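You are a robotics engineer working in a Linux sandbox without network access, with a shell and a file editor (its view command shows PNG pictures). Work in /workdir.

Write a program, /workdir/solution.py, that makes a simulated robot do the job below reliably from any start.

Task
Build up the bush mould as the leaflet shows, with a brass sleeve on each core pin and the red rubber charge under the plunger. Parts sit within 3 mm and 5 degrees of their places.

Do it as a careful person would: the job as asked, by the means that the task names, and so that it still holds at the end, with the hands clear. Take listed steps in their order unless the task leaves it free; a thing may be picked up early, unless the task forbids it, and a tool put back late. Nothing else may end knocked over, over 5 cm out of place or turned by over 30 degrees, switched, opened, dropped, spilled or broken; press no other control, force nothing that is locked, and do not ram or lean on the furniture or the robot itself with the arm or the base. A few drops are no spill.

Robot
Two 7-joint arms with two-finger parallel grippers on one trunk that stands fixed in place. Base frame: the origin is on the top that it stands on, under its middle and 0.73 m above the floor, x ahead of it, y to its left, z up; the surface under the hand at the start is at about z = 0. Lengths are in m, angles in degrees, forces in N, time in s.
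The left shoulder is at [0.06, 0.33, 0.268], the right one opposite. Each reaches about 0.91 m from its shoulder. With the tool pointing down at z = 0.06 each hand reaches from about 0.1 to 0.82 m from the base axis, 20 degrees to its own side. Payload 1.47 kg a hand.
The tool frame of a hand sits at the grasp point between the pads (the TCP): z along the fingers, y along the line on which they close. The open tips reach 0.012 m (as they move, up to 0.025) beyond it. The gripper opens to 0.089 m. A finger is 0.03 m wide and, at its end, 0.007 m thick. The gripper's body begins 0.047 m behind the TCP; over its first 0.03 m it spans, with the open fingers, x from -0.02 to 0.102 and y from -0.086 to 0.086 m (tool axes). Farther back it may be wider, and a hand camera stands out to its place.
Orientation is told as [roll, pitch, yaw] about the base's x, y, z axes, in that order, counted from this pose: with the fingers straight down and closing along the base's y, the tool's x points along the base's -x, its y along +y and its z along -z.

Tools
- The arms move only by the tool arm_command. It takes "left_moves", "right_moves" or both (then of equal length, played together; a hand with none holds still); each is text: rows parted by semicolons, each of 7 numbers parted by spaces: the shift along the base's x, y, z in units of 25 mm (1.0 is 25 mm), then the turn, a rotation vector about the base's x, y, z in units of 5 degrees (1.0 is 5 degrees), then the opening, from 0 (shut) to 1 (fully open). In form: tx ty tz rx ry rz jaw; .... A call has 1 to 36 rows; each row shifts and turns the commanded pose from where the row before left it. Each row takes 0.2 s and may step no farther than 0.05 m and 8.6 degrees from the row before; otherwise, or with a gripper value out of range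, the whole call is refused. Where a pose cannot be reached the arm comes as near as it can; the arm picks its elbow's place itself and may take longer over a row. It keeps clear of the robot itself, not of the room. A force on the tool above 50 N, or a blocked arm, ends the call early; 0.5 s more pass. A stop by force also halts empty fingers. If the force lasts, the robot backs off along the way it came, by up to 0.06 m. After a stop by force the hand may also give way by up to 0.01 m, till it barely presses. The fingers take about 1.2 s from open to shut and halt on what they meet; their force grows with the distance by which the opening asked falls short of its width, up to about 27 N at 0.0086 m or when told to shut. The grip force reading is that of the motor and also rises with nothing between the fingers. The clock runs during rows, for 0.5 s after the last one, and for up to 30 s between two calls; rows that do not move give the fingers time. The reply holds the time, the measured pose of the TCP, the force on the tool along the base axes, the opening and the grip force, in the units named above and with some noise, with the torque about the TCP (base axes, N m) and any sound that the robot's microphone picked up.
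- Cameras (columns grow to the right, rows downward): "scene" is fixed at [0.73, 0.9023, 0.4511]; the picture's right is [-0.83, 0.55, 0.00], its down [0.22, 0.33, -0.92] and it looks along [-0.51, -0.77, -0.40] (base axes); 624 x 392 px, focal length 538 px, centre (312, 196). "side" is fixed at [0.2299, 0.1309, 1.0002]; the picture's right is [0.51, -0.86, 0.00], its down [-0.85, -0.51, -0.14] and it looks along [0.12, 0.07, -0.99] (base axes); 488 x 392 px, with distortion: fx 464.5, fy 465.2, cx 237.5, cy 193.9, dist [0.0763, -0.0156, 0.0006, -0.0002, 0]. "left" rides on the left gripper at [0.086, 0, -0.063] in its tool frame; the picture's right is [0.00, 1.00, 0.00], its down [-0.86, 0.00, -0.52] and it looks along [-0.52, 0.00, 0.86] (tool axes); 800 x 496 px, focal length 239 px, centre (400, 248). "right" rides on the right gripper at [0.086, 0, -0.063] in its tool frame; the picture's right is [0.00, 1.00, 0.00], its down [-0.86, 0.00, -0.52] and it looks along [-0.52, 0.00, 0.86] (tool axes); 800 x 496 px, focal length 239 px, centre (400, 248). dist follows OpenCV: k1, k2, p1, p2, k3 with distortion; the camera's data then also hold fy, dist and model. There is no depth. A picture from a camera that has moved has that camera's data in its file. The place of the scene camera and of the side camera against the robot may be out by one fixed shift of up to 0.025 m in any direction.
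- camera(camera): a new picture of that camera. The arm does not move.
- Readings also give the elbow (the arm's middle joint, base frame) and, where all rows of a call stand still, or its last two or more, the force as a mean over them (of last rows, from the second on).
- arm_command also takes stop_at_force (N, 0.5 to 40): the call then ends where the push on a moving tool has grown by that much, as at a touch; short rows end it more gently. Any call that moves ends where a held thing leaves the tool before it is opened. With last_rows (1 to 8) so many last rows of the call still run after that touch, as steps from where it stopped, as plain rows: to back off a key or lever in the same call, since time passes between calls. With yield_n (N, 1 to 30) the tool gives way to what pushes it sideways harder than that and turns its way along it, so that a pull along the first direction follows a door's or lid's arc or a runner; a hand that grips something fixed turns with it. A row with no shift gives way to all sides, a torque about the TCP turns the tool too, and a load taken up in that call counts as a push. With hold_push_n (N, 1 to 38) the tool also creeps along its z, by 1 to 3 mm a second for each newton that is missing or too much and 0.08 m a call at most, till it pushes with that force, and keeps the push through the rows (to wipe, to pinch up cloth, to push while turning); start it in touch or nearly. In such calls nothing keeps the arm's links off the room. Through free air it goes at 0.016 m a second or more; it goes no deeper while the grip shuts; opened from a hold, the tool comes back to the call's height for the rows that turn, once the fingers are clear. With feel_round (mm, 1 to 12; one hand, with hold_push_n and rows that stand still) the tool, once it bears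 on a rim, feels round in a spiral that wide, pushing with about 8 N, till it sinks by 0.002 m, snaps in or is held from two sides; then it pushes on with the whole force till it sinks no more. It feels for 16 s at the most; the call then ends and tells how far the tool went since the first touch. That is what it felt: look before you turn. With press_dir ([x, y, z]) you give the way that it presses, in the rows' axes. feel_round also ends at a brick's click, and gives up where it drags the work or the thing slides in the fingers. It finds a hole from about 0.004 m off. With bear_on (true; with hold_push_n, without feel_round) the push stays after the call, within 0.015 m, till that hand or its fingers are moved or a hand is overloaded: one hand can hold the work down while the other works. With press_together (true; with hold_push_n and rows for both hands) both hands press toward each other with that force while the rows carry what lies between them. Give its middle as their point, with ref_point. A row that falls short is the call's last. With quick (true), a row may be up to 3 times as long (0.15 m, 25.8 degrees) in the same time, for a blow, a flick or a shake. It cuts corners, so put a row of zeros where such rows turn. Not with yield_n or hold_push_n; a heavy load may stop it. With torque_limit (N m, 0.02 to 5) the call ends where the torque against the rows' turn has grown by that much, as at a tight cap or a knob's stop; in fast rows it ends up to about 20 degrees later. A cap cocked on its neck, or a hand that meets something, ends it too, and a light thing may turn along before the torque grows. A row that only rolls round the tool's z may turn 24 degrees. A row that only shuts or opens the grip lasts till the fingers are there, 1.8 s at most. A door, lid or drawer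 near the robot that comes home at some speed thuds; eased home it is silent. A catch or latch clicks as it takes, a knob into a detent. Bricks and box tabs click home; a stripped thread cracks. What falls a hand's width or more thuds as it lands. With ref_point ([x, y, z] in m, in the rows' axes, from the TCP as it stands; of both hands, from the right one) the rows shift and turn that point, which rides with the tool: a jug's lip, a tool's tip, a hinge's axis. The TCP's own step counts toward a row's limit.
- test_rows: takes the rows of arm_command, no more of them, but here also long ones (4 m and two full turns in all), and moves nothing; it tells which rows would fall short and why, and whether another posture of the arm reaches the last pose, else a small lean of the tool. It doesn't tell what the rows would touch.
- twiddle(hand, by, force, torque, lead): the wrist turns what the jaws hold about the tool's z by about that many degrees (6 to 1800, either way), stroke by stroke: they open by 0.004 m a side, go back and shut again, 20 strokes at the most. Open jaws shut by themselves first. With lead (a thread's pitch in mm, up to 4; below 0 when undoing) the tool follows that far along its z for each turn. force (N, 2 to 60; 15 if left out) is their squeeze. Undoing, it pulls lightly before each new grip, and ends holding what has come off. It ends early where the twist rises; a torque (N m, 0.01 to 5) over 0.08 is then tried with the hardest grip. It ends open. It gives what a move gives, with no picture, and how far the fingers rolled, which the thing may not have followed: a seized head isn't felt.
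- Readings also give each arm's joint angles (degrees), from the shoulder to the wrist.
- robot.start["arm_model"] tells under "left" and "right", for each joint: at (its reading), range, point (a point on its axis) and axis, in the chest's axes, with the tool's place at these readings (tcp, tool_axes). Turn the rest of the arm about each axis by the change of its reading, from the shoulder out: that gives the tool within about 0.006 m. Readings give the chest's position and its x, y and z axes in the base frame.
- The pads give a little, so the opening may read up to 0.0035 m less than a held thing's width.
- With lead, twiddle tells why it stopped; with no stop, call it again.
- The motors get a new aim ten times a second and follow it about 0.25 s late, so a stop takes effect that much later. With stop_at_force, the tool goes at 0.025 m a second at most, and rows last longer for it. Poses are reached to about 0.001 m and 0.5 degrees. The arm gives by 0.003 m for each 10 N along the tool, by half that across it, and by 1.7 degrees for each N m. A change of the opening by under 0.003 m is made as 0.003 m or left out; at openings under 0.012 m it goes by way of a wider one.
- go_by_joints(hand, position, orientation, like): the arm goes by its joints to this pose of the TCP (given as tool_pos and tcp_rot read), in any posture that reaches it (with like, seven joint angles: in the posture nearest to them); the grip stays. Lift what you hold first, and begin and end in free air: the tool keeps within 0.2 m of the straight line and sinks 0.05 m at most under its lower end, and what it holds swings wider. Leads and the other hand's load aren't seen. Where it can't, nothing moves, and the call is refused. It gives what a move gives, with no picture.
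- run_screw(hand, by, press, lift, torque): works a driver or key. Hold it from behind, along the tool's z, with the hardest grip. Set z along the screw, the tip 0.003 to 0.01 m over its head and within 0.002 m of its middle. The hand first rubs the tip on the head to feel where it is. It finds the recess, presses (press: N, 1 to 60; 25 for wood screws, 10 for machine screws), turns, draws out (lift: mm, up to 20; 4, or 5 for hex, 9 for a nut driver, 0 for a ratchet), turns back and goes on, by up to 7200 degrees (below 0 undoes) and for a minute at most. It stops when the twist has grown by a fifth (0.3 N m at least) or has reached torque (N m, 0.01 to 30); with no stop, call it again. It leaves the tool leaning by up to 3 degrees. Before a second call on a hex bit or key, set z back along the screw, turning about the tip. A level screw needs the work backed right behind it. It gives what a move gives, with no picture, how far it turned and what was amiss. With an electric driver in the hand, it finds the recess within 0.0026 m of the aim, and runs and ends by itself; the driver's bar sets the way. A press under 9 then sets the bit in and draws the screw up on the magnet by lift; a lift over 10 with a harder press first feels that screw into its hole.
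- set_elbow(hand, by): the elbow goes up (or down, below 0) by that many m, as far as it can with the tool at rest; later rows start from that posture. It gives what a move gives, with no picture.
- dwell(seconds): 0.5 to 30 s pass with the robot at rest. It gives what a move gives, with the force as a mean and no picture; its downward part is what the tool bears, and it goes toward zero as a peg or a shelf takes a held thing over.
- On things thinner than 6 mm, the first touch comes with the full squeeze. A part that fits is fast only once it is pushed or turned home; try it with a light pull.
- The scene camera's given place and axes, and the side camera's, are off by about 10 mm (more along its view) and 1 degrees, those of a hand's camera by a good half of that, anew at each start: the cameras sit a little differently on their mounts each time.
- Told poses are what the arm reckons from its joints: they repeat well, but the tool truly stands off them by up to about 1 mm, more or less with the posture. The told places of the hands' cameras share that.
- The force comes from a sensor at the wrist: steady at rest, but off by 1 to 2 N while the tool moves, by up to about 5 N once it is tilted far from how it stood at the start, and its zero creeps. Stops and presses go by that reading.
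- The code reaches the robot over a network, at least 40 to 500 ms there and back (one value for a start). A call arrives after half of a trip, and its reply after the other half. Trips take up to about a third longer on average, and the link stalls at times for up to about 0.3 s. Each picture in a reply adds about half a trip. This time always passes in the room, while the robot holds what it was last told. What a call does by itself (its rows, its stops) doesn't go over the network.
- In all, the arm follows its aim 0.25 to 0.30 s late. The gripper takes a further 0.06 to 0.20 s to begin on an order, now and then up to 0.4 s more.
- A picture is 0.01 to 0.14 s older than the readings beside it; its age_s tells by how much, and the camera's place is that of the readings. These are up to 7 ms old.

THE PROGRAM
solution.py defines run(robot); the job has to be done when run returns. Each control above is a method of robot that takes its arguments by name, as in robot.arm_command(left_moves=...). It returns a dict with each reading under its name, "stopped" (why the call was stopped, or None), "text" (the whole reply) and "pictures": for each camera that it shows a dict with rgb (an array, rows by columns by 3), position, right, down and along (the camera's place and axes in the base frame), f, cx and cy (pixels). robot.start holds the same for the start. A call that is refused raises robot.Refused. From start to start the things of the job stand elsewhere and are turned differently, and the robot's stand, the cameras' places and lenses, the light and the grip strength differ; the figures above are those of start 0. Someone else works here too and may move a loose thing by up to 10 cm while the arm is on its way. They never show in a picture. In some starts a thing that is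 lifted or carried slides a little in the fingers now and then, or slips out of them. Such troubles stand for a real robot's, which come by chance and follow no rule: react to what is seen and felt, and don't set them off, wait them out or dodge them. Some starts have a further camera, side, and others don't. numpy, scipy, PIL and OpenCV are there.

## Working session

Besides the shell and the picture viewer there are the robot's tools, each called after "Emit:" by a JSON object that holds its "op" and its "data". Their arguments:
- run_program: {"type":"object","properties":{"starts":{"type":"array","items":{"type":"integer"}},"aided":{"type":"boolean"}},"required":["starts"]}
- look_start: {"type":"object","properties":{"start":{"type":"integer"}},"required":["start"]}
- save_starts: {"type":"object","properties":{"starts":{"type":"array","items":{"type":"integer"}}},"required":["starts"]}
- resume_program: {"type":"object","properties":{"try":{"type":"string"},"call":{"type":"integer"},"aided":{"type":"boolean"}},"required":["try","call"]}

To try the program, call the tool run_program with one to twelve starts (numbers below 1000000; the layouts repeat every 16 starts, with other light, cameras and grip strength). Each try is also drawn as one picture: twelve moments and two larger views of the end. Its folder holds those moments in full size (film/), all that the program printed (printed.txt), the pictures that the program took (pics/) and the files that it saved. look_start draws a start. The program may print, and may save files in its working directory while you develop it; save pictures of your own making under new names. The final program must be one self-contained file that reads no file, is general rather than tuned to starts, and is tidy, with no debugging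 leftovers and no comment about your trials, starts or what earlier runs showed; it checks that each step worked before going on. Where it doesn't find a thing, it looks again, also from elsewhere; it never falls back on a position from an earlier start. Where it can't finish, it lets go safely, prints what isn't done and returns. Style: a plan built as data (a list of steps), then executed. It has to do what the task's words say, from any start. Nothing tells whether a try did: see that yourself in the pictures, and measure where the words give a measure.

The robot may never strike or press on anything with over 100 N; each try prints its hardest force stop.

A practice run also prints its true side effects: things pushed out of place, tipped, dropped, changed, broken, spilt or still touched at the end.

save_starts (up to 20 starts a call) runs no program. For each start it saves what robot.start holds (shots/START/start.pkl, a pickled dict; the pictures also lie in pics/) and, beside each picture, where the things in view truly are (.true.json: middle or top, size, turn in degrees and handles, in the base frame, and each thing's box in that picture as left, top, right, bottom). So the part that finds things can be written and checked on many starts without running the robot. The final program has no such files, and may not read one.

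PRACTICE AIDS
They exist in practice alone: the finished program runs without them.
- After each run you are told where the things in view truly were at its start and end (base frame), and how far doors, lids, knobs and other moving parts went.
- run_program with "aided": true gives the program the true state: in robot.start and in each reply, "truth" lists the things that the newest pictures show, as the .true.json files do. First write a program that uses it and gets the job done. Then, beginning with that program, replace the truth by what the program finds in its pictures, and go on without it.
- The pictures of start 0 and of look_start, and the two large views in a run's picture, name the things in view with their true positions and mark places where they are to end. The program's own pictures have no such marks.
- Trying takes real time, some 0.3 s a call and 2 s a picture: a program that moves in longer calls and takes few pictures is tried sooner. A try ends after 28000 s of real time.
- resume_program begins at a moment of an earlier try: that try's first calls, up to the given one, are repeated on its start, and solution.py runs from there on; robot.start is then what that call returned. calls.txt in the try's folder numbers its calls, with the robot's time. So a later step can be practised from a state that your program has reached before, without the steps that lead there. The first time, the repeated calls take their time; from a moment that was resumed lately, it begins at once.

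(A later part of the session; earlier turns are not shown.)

View /workdir/tmp/a.png

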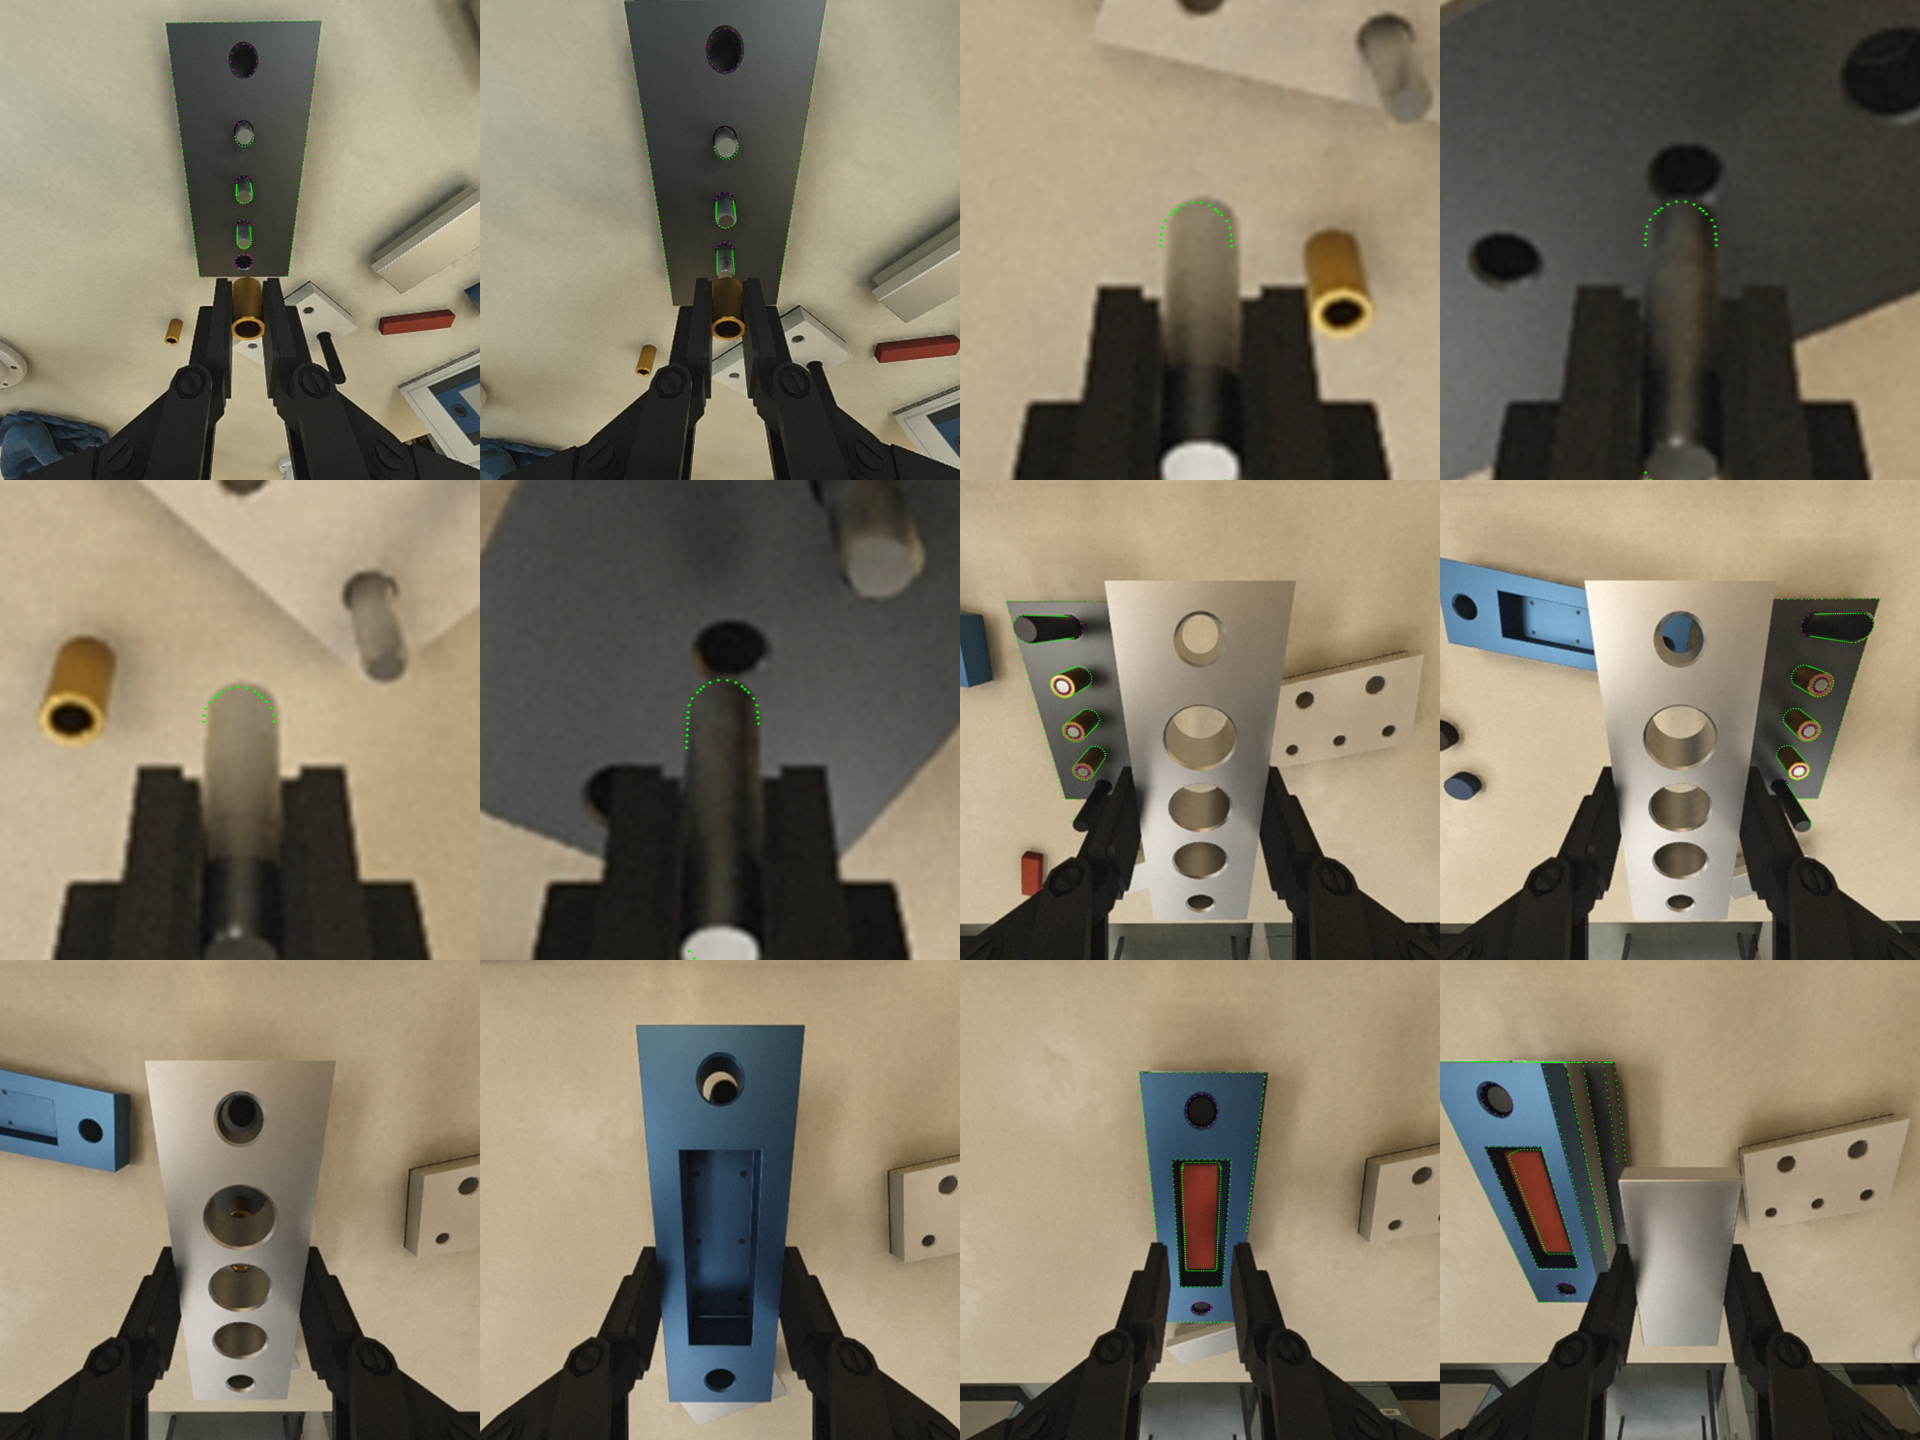

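```bash
cd /workdir; ls; cat build.sh; wc -l src/*; cat src/a_geometry.py src/b_shapes.py
```

```text
__pycache__
build.sh
pics
runs
shots
solution.py
src
start0
tmp
#!/bin/bash
# ./build.sh [final]
cd /workdir
if [ "$1" = final ]; then cat src/[a-y]_*.py | grep -v '#DEV' > solution.py; else cat src/[a-z]_*.py > solution.py; fi
python -m py_compile solution.py && wc -l solution.py
   92 src/a_geometry.py
  181 src/b_shapes.py
  181 src/c_arm.py
  178 src/d_sight.py
  158 src/e_search.py
  172 src/f_plan.py
  311 src/g_job.py
   44 src/z_dev.py
 1317 total
"""Builds up the bush mould as its leaflet shows.

The hand cameras find the parts by their known outlines. Each part is looked at from close by, gripped,
measured again in the fingers, set in its place by feel and checked there before the next one is taken.
"""
import itertools
from dataclasses import dataclass, field

import cv2
import numpy as np
from scipy.spatial.transform import Rotation

# ---------------------------------------------------------------------------------------------------
# Poses: 4 x 4 matrices, lengths in metres, angles in degrees
# ---------------------------------------------------------------------------------------------------

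MM = 0.001
DOWN = np.diag([-1.0, 1.0, -1.0, 1.0])


def pose(x=0.0, y=0.0, z=0.0, yaw=0.0, pitch=0.0, roll=0.0):
    out = np.eye(4)
    out[:3, :3] = Rotation.from_euler("ZYX", [yaw, pitch, roll], degrees=True).as_matrix()
    out[:3, 3] = x, y, z
    return out


def twist(step):
    """The pose made of a shift and a rotation vector in radians."""
    out = np.eye(4)
    out[:3, :3] = Rotation.from_rotvec(step[3:]).as_matrix()
    out[:3, 3] = step[:3]
    return out


def inverse(frame):
    return np.linalg.inv(frame)


def apply(frame, points):
    return np.asarray(points) @ frame[:3, :3].T + frame[:3, 3]


def shifted(frame, x=0.0, y=0.0, z=0.0):
    out = frame.copy()
    out[:3, 3] += x, y, z
    return out


def heading(frame):
    return np.degrees(np.arctan2(frame[1, 0], frame[0, 0]))


def tilt(frame):
    return np.degrees(np.arccos(np.clip(frame[2, 2], -1, 1)))


def angle_between(a, b):
    return np.degrees(Rotation.from_matrix(a[:3, :3].T @ b[:3, :3]).magnitude())


def distance(a, b):
    return float(np.linalg.norm(a[:3, 3] - b[:3, 3]))


def wrap(angle, period=360.0):
    return (angle + period / 2) % period - period / 2


def unit(vectors):
    return vectors / (np.linalg.norm(vectors, axis=-1, keepdims=True) + 1e-12)


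def spaced(start, end, step):
    """Points along a segment, about a step apart, ends included."""
    count = max(2, int(np.linalg.norm(np.subtract(end, start)) / step) + 2)
    return np.linspace(start, end, count)


def corners(low, high):
    return np.array(list(itertools.product(*zip(low, high))))


def circle(x, y, z, radius, count):
    angles = np.arange(count) * 2 * np.pi / count
    return np.c_[x + radius * np.cos(angles), y + radius * np.sin(angles), np.full(count, z)]


class Setback(Exception):
    """Something didn't go as planned; the step may be tried again."""


# ---------------------------------------------------------------------------------------------------
# The things on the bench; each one's frame lies under its middle, x along its length
# ---------------------------------------------------------------------------------------------------

@dataclass(frozen=True)
class Shape:
    name: str
    colour: str
    height: float
    boxes: tuple = ()   # length, width, bottom, top; the topmost last
    holes: tuple = ()   # x, y, radius
    pocket: tuple = ()  # length, width
    rounding: float = 0.0
    radius: float = 0.0
    bore: float = 0.0

    @property
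    def width(self):
        return 2 * self.radius or self.boxes[-1][1]

    @property
    def length(self):
        return 2 * self.radius or self.boxes[-1][0]


CORE_PLACES, GUIDE_PLACES = (-0.034, 0.0, 0.034), (-0.069, 0.069)
CORE_STORE = ((-0.042, -0.023), (0.0, -0.023), (0.042, -0.023))
GUIDE_STORE = ((-0.028, 0.023), (0.028, 0.023))
STORE_FLOOR, CHAMFER = 0.004, 0.001

GUIDE_HOLES = tuple((x, 0, 0.0073) for x in GUIDE_PLACES)
BASE = Shape("base", "dark", 0.028, ((0.170, 0.080, 0, 0.028),),
             GUIDE_HOLES + tuple((x, 0, 0.00525) for x in CORE_PLACES))
PLATE = Shape("cavity plate", "steel", 0.026, ((0.170, 0.054, 0, 0.026),),
              GUIDE_HOLES + tuple((x, 0, 0.013) for x in CORE_PLACES))
POT = Shape("transfer pot", "blue", 0.024, ((0.170, 0.054, 0, 0.024),), GUIDE_HOLES, (0.092, 0.030))
CHARGE = Shape("rubber charge", "red", 0.011, ((0.078, 0.022, 0, 0.011),), rounding=0.002)
PLUNGER = Shape("plunger", "steel", 0.027, ((0.090, 0.028, 0, 0.017), (0.104, 0.042, 0.017, 0.027)))
BLOCK = Shape("pin block", "", 0.018, ((0.125, 0.080, 0, 0.018),),
              tuple((*at, 0.006) for at in CORE_STORE) + tuple((*at, 0.008) for at in GUIDE_STORE))
CORE_PIN = Shape("core pin", "steel", 0.043, radius=0.005)
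GUIDE_PIN = Shape("guide pin", "dark", 0.064, radius=0.007)
SLEEVE = Shape("brass sleeve", "brass", 0.025, radius=0.008, bore=0.0054)
LEAFLET = Shape("leaflet", "", 0.265)


def on_leaflet(x, up):
    """The point of the leaflet's leaning face that lies so far up from its foot."""
    return np.array([x, -0.0965 + up * np.cos(np.radians(62)), up * np.sin(np.radians(62))])


LEAFLET_RULES = (0.0, 0.009, 0.096, 0.184, 0.270, 0.301)


def straight_edges(shape):
    if shape is LEAFLET:
        return ([(on_leaflet(-0.2, up), on_leaflet(0.2, up)) for up in LEAFLET_RULES]
                + [(on_leaflet(x, 0.009), on_leaflet(x, 0.27)) for x in (-0.21, -0.201, 0, 0.201, 0.21)])
    boxes = shape.boxes + ((shape.pocket + (shape.height, shape.height),) if shape.pocket else ())
    edges = []
    for length, width, bottom, top in boxes:
        ends = np.unique(corners((-length / 2, -width / 2, bottom), (length / 2, width / 2, top)), axis=0)
        edges += [(a, b) for a, b in itertools.combinations(ends, 2) if np.count_nonzero(a != b) == 1]
    return edges


def along_edges(edges, step):
    """Points along straight edges, and the edges' directions there."""
    points = [spaced(a, b, step) for a, b in edges]
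    return (np.vstack([(row[1:] + row[:-1]) / 2 for row in points]),
            np.vstack([unit(np.diff(row, axis=0)) for row in points]))


def along_loop(loop, step):
    """Evenly spaced points along a closed line, and its directions there."""
    loop = np.vstack([loop, loop[:1]])
    run = np.r_[0, np.cumsum(np.linalg.norm(np.diff(loop, axis=0), axis=1))]
    at = np.linspace(0, run[-1], max(10, int(run[-1] / step)), endpoint=False) + 1e-6
    segment = np.searchsorted(run, at) - 1
    directions = unit(loop[segment + 1] - loop[segment])
    return loop[segment] + directions * (at - run[segment])[:, None], directions


def hole_mouth(x, y, z, radius, eye):
    """The rim of a chamfered bore as it shows from an eye, drawn on the face around it."""
    throat = circle(x, y, z - CHAMFER, radius, 32)
    seen = throat + (eye - throat) * CHAMFER / max(eye[2] - z + CHAMFER, 0.005) - (x, y, z)
    out = np.linalg.norm(seen, axis=1, keepdims=True)
    return seen * np.minimum(1, (radius + CHAMFER) / out) + (x, y, z)


def silhouette(shape, eye):
    """The outer line of a rod or a rounded box as it shows from an eye."""
    if shape.radius:
        taper, length = (0.0, 0.0) if shape.bore else (0.0012, 0.0025)
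        hull = np.vstack([circle(0, 0, z, shape.radius - inset, 40) for z, inset in
                          ((0, taper), (length, 0), (shape.height - length, 0), (shape.height, taper))])
    else:
        half = np.array([shape.length, shape.width, shape.height]) / 2 - shape.rounding
        ball = np.vstack([circle(0, 0, np.sin(up), np.cos(up), 12) for up in np.radians(range(-90, 91, 18))])
        hull = (corners(-half, half)[:, None] + shape.rounding * ball).reshape(-1, 3) + (0, 0, shape.height / 2)
    ahead = unit(np.array([0, 0, shape.height / 2]) - eye)
    across = np.linalg.svd(ahead[None])[2][1:]
    flat = (hull - eye) @ across.T / ((hull - eye) @ ahead)[:, None]
    return hull[cv2.convexHull(flat.astype(np.float32), returnPoints=False)[:, 0]]


def outline(shape, eye, step):
    """The edges that can show from an eye: points, directions and whether the left side is the darker one."""
    if shape.radius or shape.rounding:
        parts = [(*along_loop(silhouette(shape, eye), step / 2), False)]
        for z, facing in ((shape.height, 1), (0.0, -1)):
            if shape.bore and facing * (eye[2] - z) > 0.3 * np.hypot(*eye[:2]):
                parts.append((*along_loop(circle(0, 0, z, shape.bore, 32)[::facing], step / 2), True))
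    else:
        parts = [(*along_edges(straight_edges(shape), step * (3 if shape is LEAFLET else 1)), False)]
        if eye[2] > shape.height:
            parts += [(*along_loop(hole_mouth(x, y, shape.height, radius, eye), step), True)
                      for x, y, radius in shape.holes]
    return (np.vstack([part[0] for part in parts]), np.vstack([part[1] for part in parts]),
            np.concatenate([np.full(len(part[0]), part[2]) for part in parts]))


def crosses_box(eye, points, low, high):
    """Which of the sight lines from an eye to points pass through a box."""
    rays = points - eye + 1e-12
    near, far = (np.asarray(low) - eye) / rays, (np.asarray(high) - eye) / rays
    return np.maximum(np.minimum(near, far).max(1), 0) < np.minimum(np.maximum(near, far).min(1), 1)


def crosses_rod(eye, points, radius, bottom, top):
    rays = points - eye + 1e-12
    limits = np.sort(np.c_[(bottom - eye[2]) / rays[:, 2], (top - eye[2]) / rays[:, 2]], axis=1).clip(0, 1)
    nearest = np.clip(-(rays[:, :2] @ eye[:2]) / (rays[:, :2] ** 2).sum(1), *limits.T)
    return (limits[:, 0] < limits[:, 1]) & (np.linalg.norm(eye[:2] + nearest[:, None] * rays[:, :2], axis=1) < radius)


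@dataclass(eq=False)
class Thing:
    shape: Shape
    pose: np.ndarray
    holder: object = None  # the block or the base that it is set into

    @property
    def middle(self):
        return apply(self.pose, (0, 0, self.shape.height / 2))

    def hides(self, eye, points, grown=0.0):
        """Which points are hidden from an eye by this thing, taken so much larger."""
        shape, back = self.shape, inverse(self.pose)
        eye, points = apply(back, eye), apply(back, points)
        if shape.radius:
            return crosses_rod(eye, points, shape.radius + grown + 0.3 * MM, 0, shape.height)
        hidden, inset = np.zeros(len(points), bool), 0.2 * MM + shape.rounding / 3 - grown
        for length, width, bottom, top in shape.boxes:
            half = np.array([length, width]) / 2 - inset
            hidden |= crosses_box(eye, points, (*-half, bottom + inset), (*half, top - inset))
        if shape.pocket:
            half = np.array(shape.pocket) / 2
            inside = (np.abs(points[:, :2]) < half).all(1) & (points[:, 2] > 0.004)
            hidden &= ~(inside & crosses_box(eye, points, (*-half, shape.height - 0.1 * MM), (*half, shape.height)))
        return hidden

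    def skin(self):
        """Points all over its surface."""
        shape = self.shape
        if shape is LEAFLET:
            far = 1 if np.linalg.norm(apply(self.pose, (1, 0, 0))) > np.linalg.norm(apply(self.pose, (-1, 0, 0))) else -1
            ups = np.linspace(0, 0.301, 26)
            face = [spaced(on_leaflet(-0.215 * far, up), on_leaflet(0.6 * far, up), 0.012) for up in ups]
            cheek = [spaced(row[0], (row[0, 0], 0.1, row[0, 2]), 0.012) for row in face]
            return apply(self.pose, np.vstack(face + cheek))
        if shape.radius:
            return apply(self.pose, np.vstack([circle(0, 0, z, shape.radius, 10)
                                               for z in np.linspace(0, shape.height, 10)]))
        points = [along_edges(straight_edges(shape), 0.005)[0]]
        points += [spaced((-shape.length / 2, y, shape.height), (shape.length / 2, y, shape.height), 0.007)
                   for y in np.arange(-shape.width / 2, shape.width / 2, 0.007)]
        return apply(self.pose, np.vstack(points))
```

```bash
cd /workdir; cat src/c_arm.py src/d_sight.py
```

```text
# ---------------------------------------------------------------------------------------------------
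# The arms
# ---------------------------------------------------------------------------------------------------

FULL_OPENING = 0.0887
ROW_SHIFT, ROW_TURN, ROWS_A_CALL = 0.025, 5.0, 36
JOINT_LOW = np.array([-165, -105, -165, 36, -120, 8, -166])
JOINT_HIGH = np.array([165, 105, 165, 179, 120, 165, 166])
FACING_IN = pose(yaw=180) @ DOWN


def tip_reach(opening):
    """How far the finger tips stand beyond the TCP; they swing on 55 mm links."""
    return -0.0297 + np.sqrt(0.055 ** 2 - (opening / 2 - 0.009) ** 2)


def finger_boxes(opening):
    """Both fingers with their links, as boxes (low, high) in the tool frame."""
    tip, inner = tip_reach(opening), opening / 2
    outer = min(inner + 0.05, 0.087)
    one = [((-0.015, inner, tip - 0.012), (0.015, inner + 0.007, tip)),
           ((-0.015, inner, tip - 0.046), (0.015, inner + 0.014, tip - 0.012)),
           ((-0.014, inner, tip - 0.056), (0.014, inner + 0.026, tip - 0.040)),
           ((-0.014, inner, -0.090), (0.014, outer, tip - 0.056))]
    return one + [((lo[0], -hi[1], lo[2]), (hi[0], -lo[1], hi[2])) for lo, hi in one]


PALM_BOX = ((-0.028, -0.054, -0.090), (0.028, 0.054, -0.045))
HAND_BOXES = [PALM_BOX,
              ((-0.039, -0.055, -0.175), (0.039, 0.055, -0.085)),
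              ((-0.058, -0.019, -0.125), (-0.025, 0.019, -0.073)),
              ((0.035, -0.016, -0.125), (0.108, 0.016, -0.056))]


def camera_pose(picture):
    out = np.eye(4)
    out[:3, :3] = Rotation.from_matrix(np.c_[picture["right"], picture["down"], picture["along"]]).as_matrix()
    out[:3, 3] = picture["position"]
    return out


class Arm:
    """One arm: its kinematics, its newest readings and its moves."""

    def __init__(self, robot, name):
        self.robot, self.name = robot, name
        model, chest = robot.start["arm_model"][name], np.array(robot.start["chest position"])
        self.model_angles = np.array(model["at"])
        self.points = np.array(model["point"]) + chest
        self.axes = unit(np.array(model["axis"]))
        self.model_tool = np.eye(4)
        self.model_tool[:3, :3] = Rotation.from_matrix(np.array(model["tool_axes"]).T).as_matrix()
        self.model_tool[:3, 3] = np.array(model["tcp"]) + chest
        self.shoulder = self.points[0]
        self.side = np.sign(self.shoulder[1])
        self.jaw = 1.0
        self.read(robot.start)
        self.lens = inverse(self.tool) @ camera_pose(robot.start["pictures"][name])
        self.mount = np.eye(4)  # from where the camera is told to be to where it truly is
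        self.calibrated = False
        self.held, self.hold = None, None  # the thing in the fingers, and its pose in the tool frame

    def read(self, reply):
        roll, pitch, yaw = reply[self.name + "_tcp_rot"]
        self.tool = pose(*reply[self.name + "_tool_pos"], yaw, pitch, roll) @ DOWN
        self.angles = np.array(reply[self.name + "_joint angles"])
        self.force = np.array(reply[self.name + "_ft_force"])
        self.opening = reply[self.name + "_gripper_width"]
        self.squeeze = reply[self.name + "_grasp_force"]
        log_reply(self, reply)  #DEV
        return reply["stopped"]

    def forward(self, angles):
        """Tool poses, joint points and joint axes for a batch of postures."""
        turns = np.radians(np.atleast_2d(angles) - self.model_angles)
        rotation, shift = np.tile(np.eye(3), (len(turns), 1, 1)), np.zeros((len(turns), 3))
        points, axes = [], []
        for point, axis, turn in zip(self.points, self.axes, turns.T):
            points.append(rotation @ point + shift)
            axes.append(rotation @ axis)
            rotation = rotation @ Rotation.from_rotvec(turn[:, None] * axis).as_matrix()
            shift = points[-1] - rotation @ point
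        tools = np.tile(np.eye(4), (len(turns), 1, 1))
        tools[:, :3, :3] = rotation @ self.model_tool[:3, :3]
        tools[:, :3, 3] = rotation @ self.model_tool[:3, 3] + shift
        return tools, np.stack(points, 1), np.stack(axes, 1)

    def postures(self, tools):
        """Elbow-up postures for a batch of tool poses, and which of them are within reach and limits."""
        tools = np.array(tools).reshape(-1, 4, 4)
        out = tools[:, :3, 3] - 0.25 * tools[:, :3, 2] - self.shoulder
        bearing = np.degrees(np.arctan2(out[:, 1], out[:, 0]))
        spin = wrap(np.degrees(np.arctan2(-tools[:, 0, 1], tools[:, 1, 1])) - bearing - 180)
        angles = np.tile([0.0, 0.0, 0.0, 130.0, 0.0, 55.0, 0.0], (len(tools), 1))
        angles[:, 0], angles[:, 6] = self.axes[0, 2] * bearing, -self.axes[0, 2] * spin
        moving = np.array([1, 1, 0, 1, 1, 1, 1])
        for _ in range(22):
            now, points, axes = self.forward(angles)
            turn = Rotation.from_matrix(tools[:, :3, :3] @ now[:, :3, :3].transpose(0, 2, 1)).as_rotvec()
            error = np.c_[tools[:, :3, 3] - now[:, :3, 3], 0.3 * turn]
            if np.abs(error).max() < 1e-4:
                break
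            rates = np.concatenate([np.cross(axes, now[:, None, :3, 3] - points), 0.3 * axes], 2) * moving[:, None]
            damped = rates.transpose(0, 2, 1) @ rates + 5e-5 * np.eye(6)
            step = (rates @ np.linalg.solve(damped, error[..., None]))[..., 0]
            angles += np.degrees(step * np.minimum(1, 0.4 / (np.abs(step).max(1, keepdims=True) + 1e-9)))
        angles[:, 6] = wrap(angles[:, 6])
        within = ((angles > JOINT_LOW) & (angles < JOINT_HIGH)).all(1)
        return angles, within & (np.linalg.norm(error, axis=1) < 0.5 * MM)

    def links(self, angles):
        """Balls (centres, radii) that cover the arm from its upper arm to its flange."""
        tools, points, _ = self.forward(angles)
        flange = tools[:, :3, 3] - 0.18 * tools[:, :3, 2]
        limbs = [(points[:, 1], points[:, 3], 0.075), (points[:, 3], points[:, 5], 0.068),
                 (points[:, 6] - 0.1 * tools[:, :3, 2], flange, 0.045)]
        shares = np.linspace(0, 1, 8)[1:]
        centres = [a + share * (b - a) for a, b, _ in limbs for share in shares]
        return np.stack(centres, 1), np.repeat([limb[2] for limb in limbs], len(shares))

    def to_polar(self, tool):
        """A tool pose as bearing, radius, height, spin, pitch and roll about the shoulder."""
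        x, y = tool[:2, 3] - self.shoulder[:2]
        bearing = np.degrees(np.arctan2(y, x))
        local = (pose(yaw=-bearing) @ tool @ inverse(FACING_IN))[:3, :3]
        return np.r_[bearing, np.hypot(x, y), tool[2, 3], Rotation.from_matrix(local).as_euler("ZYX", degrees=True)]

    def from_polar(self, bearing, radius, z, spin=0.0, pitch=0.0, roll=0.0):
        return pose(*self.shoulder[:2], yaw=bearing) @ pose(radius, 0, z, spin, pitch, roll) @ FACING_IN

    def rows(self, path):
        """The rows that lead from the present pose through the poses of a path."""
        rows, last = [], self.tool
        for tool in path:
            shift = (tool[:3, 3] - last[:3, 3]) / ROW_SHIFT
            turn = Rotation.from_matrix(tool[:3, :3] @ last[:3, :3].T).as_rotvec(degrees=True) / ROW_TURN
            count = int(max(np.linalg.norm(shift) / 1.9, np.linalg.norm(turn) / 1.65)) + 1
            rows += [" ".join(f"{value:.4f}" for value in [*shift / count, *turn / count, self.jaw])] * count
            last = tool
        return rows

    def follow(self, path, **options):
        """Moves through the poses of a path; gives the reason if it was stopped."""
        rows = self.rows(path + [path[-1]] * 2)
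        for first in range(0, len(rows), ROWS_A_CALL):
            moves = {self.name + "_moves": ";".join(rows[first:first + ROWS_A_CALL])}
            stopped = self.read(self.robot.arm_command(**moves, **options))
            if stopped:
                return stopped
        return None

    def straight(self, goal, step=0.02, **options):
        """Moves along a straight line, by about a step each row."""
        turn = Rotation.from_matrix(goal[:3, :3] @ self.tool[:3, :3].T).as_rotvec()
        shift = goal[:3, 3] - self.tool[:3, 3]
        count = int(max(np.linalg.norm(shift) / step, np.degrees(np.linalg.norm(turn)) / 5)) + 1
        path = []
        for share in np.arange(1, count + 1) / count:
            tool = twist(np.r_[0, 0, 0, share * turn]) @ self.tool
            tool[:3, 3] = self.tool[:3, 3] + share * shift
            path.append(tool)
        return self.follow(path, **options)

    def by_joints(self, goal):
        """Goes to a pose in the elbow-up posture; tells whether the robot found a way."""
        angles, _ = self.postures(goal)
        turn = Rotation.from_matrix((goal @ DOWN)[:3, :3]).as_euler("xyz", degrees=True)
        try:
            return not self.read(self.robot.go_by_joints(hand=self.name, position=goal[:3, 3].tolist(),
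                                                         orientation=turn.tolist(), like=angles[0].tolist()))
        except self.robot.Refused:
            return False

    def set_opening(self, opening):
        self.jaw = float(np.clip(opening / FULL_OPENING, 0, 1))
        self.follow([self.tool])

    def look(self):
        return View(self.robot.camera(camera=self.name)["pictures"][self.name], self)


# ---------------------------------------------------------------------------------------------------
# Seeing: fitting known outlines to the pictures of the hand cameras
# ---------------------------------------------------------------------------------------------------

def spread(x, y, z, roll, pitch, yaw):
    """How far a pose may be off, in millimetres and degrees."""
    return np.r_[np.array([x, y, z]) * MM, np.radians([roll, pitch, yaw])]


STANDING = spread(15, 15, 0.5, 0.2, 0.2, 8)
STANDING_ROD = spread(15, 15, 0.5, 0.2, 0.2, 0.01)
CAMERA_MOUNT = spread(6, 6, 8, 0.6, 0.6, 0.6)


class View:
    """A picture of a hand camera, with the hand's state when it was taken."""

    def __init__(self, picture, arm):
        self.arm, self.opening, self.told = arm, arm.opening, camera_pose(picture)
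        self.tool = self.told @ inverse(arm.lens)
        self.load = arm.held and Thing(arm.held.shape, self.tool @ arm.hold)
        self.focal, self.centre = picture["f"], np.array([picture["cx"], picture["cy"]]) - 0.5
        self.image = cv2.GaussianBlur(picture["rgb"].astype(np.float32), (0, 0), 0.7)
        self.size = np.array(self.image.shape[1::-1])
        log_view(self, picture)  #DEV

    @property
    def camera(self):
        return self.told @ self.arm.mount

    def project(self, points):
        """Pixels of points, and which of them lie in the picture."""
        local = apply(inverse(self.camera), points)
        pixels = local[..., :2] / np.maximum(local[..., 2:], 1e-3) * self.focal + self.centre
        return pixels, (local[..., 2] > 0.058) & ((pixels > 3) & (pixels < self.size - 4)).all(-1)

    def behind_hand(self, points, grown=1.5 * MM):
        back = inverse(self.tool)
        eye, points = apply(back, self.camera[:3, 3]), apply(back, points)
        hidden = np.zeros(len(points), bool)
        for low, high in finger_boxes(self.opening) + [PALM_BOX]:
            hidden |= crosses_box(eye, points, np.array(low) - grown, np.array(high) + grown)
        return hidden

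    def covered(self, points, grown=1.5 * MM):
        """Which points lie behind the hand or what it holds."""
        hidden = self.behind_hand(points, grown)
        return hidden | self.load.hides(self.camera[:3, 3], points, grown) if self.load else hidden

    def sample(self, pixels):
        pixels = pixels.astype(np.float32)
        return cv2.remap(self.image, pixels[..., 0], pixels[..., 1], cv2.INTER_LINEAR, borderMode=cv2.BORDER_REPLICATE)

    def visible_edges(self, thing, scene):
        """The unhidden outline of a thing: its points, their pixels, the normals there, the darker sides."""
        eye = self.camera[:3, 3]
        step = np.clip(5 * np.linalg.norm(thing.middle - eye) / self.focal, 0.002, 0.008)
        points, directions, dark_left = outline(thing.shape, apply(inverse(thing.pose), eye), step)
        points, directions = apply(thing.pose, points), directions @ thing.pose[:3, :3].T
        pixels, seen = self.project(points)
        run = self.project(points + 0.1 * MM * directions)[0] - pixels
        seen &= np.linalg.norm(run, axis=1) > 0.3 * 0.1 * MM * self.focal / np.linalg.norm(points - eye, axis=1)
        if seen.any():
            seen &= ~(self.behind_hand(points) if thing is self.arm.held else self.covered(points))
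            if not (thing.shape.radius or thing.shape.rounding):
                seen &= ~thing.hides(eye, points)
            for other in scene:
                if other not in (thing, self.arm.held) and np.linalg.norm(other.middle - thing.middle) < 0.2:
                    seen &= ~other.hides(eye, points)
        normals = unit(run[seen])[:, ::-1] * (-1, 1)
        return points[seen], pixels[seen], normals, dark_left[seen]

    def find_edges(self, pixels, normals, dark_left, reach):
        """How far along each normal the likeliest edge lies, and how plain it is (0 to 1)."""
        offsets = np.arange(-2 * reach - 1.5, 2 * reach + 1.6, 0.5)
        lines = pixels[:, None] + offsets[:, None] * normals[:, None]
        sideways = normals[:, None, ::-1] * (1, -1)
        profile = sum(self.sample(lines + side * sideways) for side in (-1.2, 0, 1.2)) / 3
        change = profile[:, 2:] - profile[:, :-2]
        slope = np.linalg.norm(change, axis=2)
        before, here, after = slope[:, :-2], slope[:, 1:-1], slope[:, 2:]
        contrast = here / (profile[:, 2:-2].mean(2) + 60)
        plain = contrast ** 2 / (contrast ** 2 + 0.035 ** 2) * ((here >= before) & (here > after))
        plain *= ~dark_left[:, None] | (change[:, 1:-1].sum(2) > 0)
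        places = offsets[2:-2] + 0.25 * (before - after) / np.minimum(before - 2 * here + after, -1e-6)
        liking = plain * np.minimum(contrast, 0.4) ** 0.3 * np.exp(-0.5 * (offsets[2:-2] / reach) ** 2)
        best = np.arange(len(pixels)), liking.argmax(1)
        return np.where(plain[best] > 0, places[best], 0), plain[best]


@dataclass
class Unknown:
    """Things that move as one, with the pivot and the spread of their doubtful pose."""
    things: list
    pivot: np.ndarray
    spread: np.ndarray
    moved: np.ndarray = field(default_factory=lambda: np.zeros(6))

    def move(self, step):
        motion = self.pivot @ twist(step) @ inverse(self.pivot)
        self.pivot, self.moved = motion @ self.pivot, self.moved + step
        for thing in self.things:
            thing.pose = motion @ thing.pose


def standing(things):
    return Unknown(things, things[0].pose, STANDING_ROD if things[0].shape.radius else STANDING)


def fit(views, unknowns, scene=(), reach=6.0, calibrate=None):
    """Draws the outlines of things onto the edges in pictures; an arm's camera mount may be fitted as well."""
    count = 6 * len(unknowns) + 6
    stiffness = np.concatenate([unknown.spread for unknown in unknowns] + [CAMERA_MOUNT]) ** -2.0
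    mount_moved = np.zeros(6)
    for reach in np.r_[np.geomspace(reach, 1.2, 2 + int(2 * np.log2(reach))), 1.2]:
        rates, misses, weights = [], [], []
        for (index, unknown), view in itertools.product(enumerate(unknowns), views):
            for thing in unknown.things:
                points, pixels, normals, dark_left = view.visible_edges(thing, scene)
                if len(points) < 4:
                    continue
                miss, plain = view.find_edges(pixels, normals, dark_left, reach)
                local = apply(inverse(view.camera), points)
                pull = np.c_[normals * view.focal, -((pixels - view.centre) * normals).sum(1)] / local[:, 2:]
                turned = pull @ view.camera[:3, :3].T @ unknown.pivot[:3, :3]
                rate = np.zeros((len(points), count))
                rate[:, 6 * index:6 * index + 6] = np.c_[turned, np.cross(apply(inverse(unknown.pivot), points), turned)]
                if view.arm is calibrate:
                    rate[:, -6:] = -np.c_[pull, np.cross(local, pull)]
                rates.append(rate), misses.append(miss), weights.append(plain)
        if not rates:
            return
        rates, misses, weights = np.vstack(rates), np.concatenate(misses), np.concatenate(weights)
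        moved, step = np.concatenate([unknown.moved for unknown in unknowns] + [mount_moved]), np.zeros(count)
        for scale in np.array([1.0, 0.7, 0.5, 0.4, 0.4]) * reach:
            trust = weights / (1 + ((misses - rates @ step) / scale) ** 2) ** 2 / (1 + reach / 2) ** 2
            step = np.linalg.solve(rates.T @ (rates * trust[:, None]) + np.diag(stiffness),
                                   rates.T @ (trust * misses) - stiffness * moved)
        for index, unknown in enumerate(unknowns):
            unknown.move(step[6 * index:6 * index + 6])
        if calibrate:
            calibrate.mount, mount_moved = calibrate.mount @ twist(step[-6:]), mount_moved + step[-6:]


def support(views, things, scene=()):
    """The share of the things' visible outlines that lies on edges in the pictures, in both directions alike."""
    total, count = 0.0, 4
    for view in views:
        met, expected = np.zeros((2, 2)), 0.5 * np.eye(2)
        for thing in things:
            _, pixels, normals, dark_left = view.visible_edges(thing, scene)
            if len(pixels):
                miss, plain = view.find_edges(pixels, normals, dark_left, 1.0)
                met += normals.T @ (normals * (plain * np.exp(-0.5 * miss ** 2))[:, None])
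                expected += normals.T @ normals
        total += (np.trace(expected) - 1) * np.sqrt(max(np.linalg.det(met), 0) / np.linalg.det(expected))
        count += np.trace(expected) - 1
    return float(total / count)


def move_group(things, frame):
    motion = frame @ inverse(things[0].pose)
    for thing in things:
        thing.pose = motion @ thing.pose


def best_fit(views, things, scene, pivot, doubt, starts, reach):
    """Fits a group from several starts about a pivot; keeps the best result and gives its support."""
    before, results = things[0].pose, []
    for start in starts:
        move_group(things, pivot @ start @ inverse(pivot) @ before)
        fit(views, [Unknown(things, pivot @ start, doubt)], scene, reach)
        results.append((support(views, things, scene), things[0].pose))
    share, frame = max(results, key=lambda result: result[0])
    move_group(things, frame)
    return share
```

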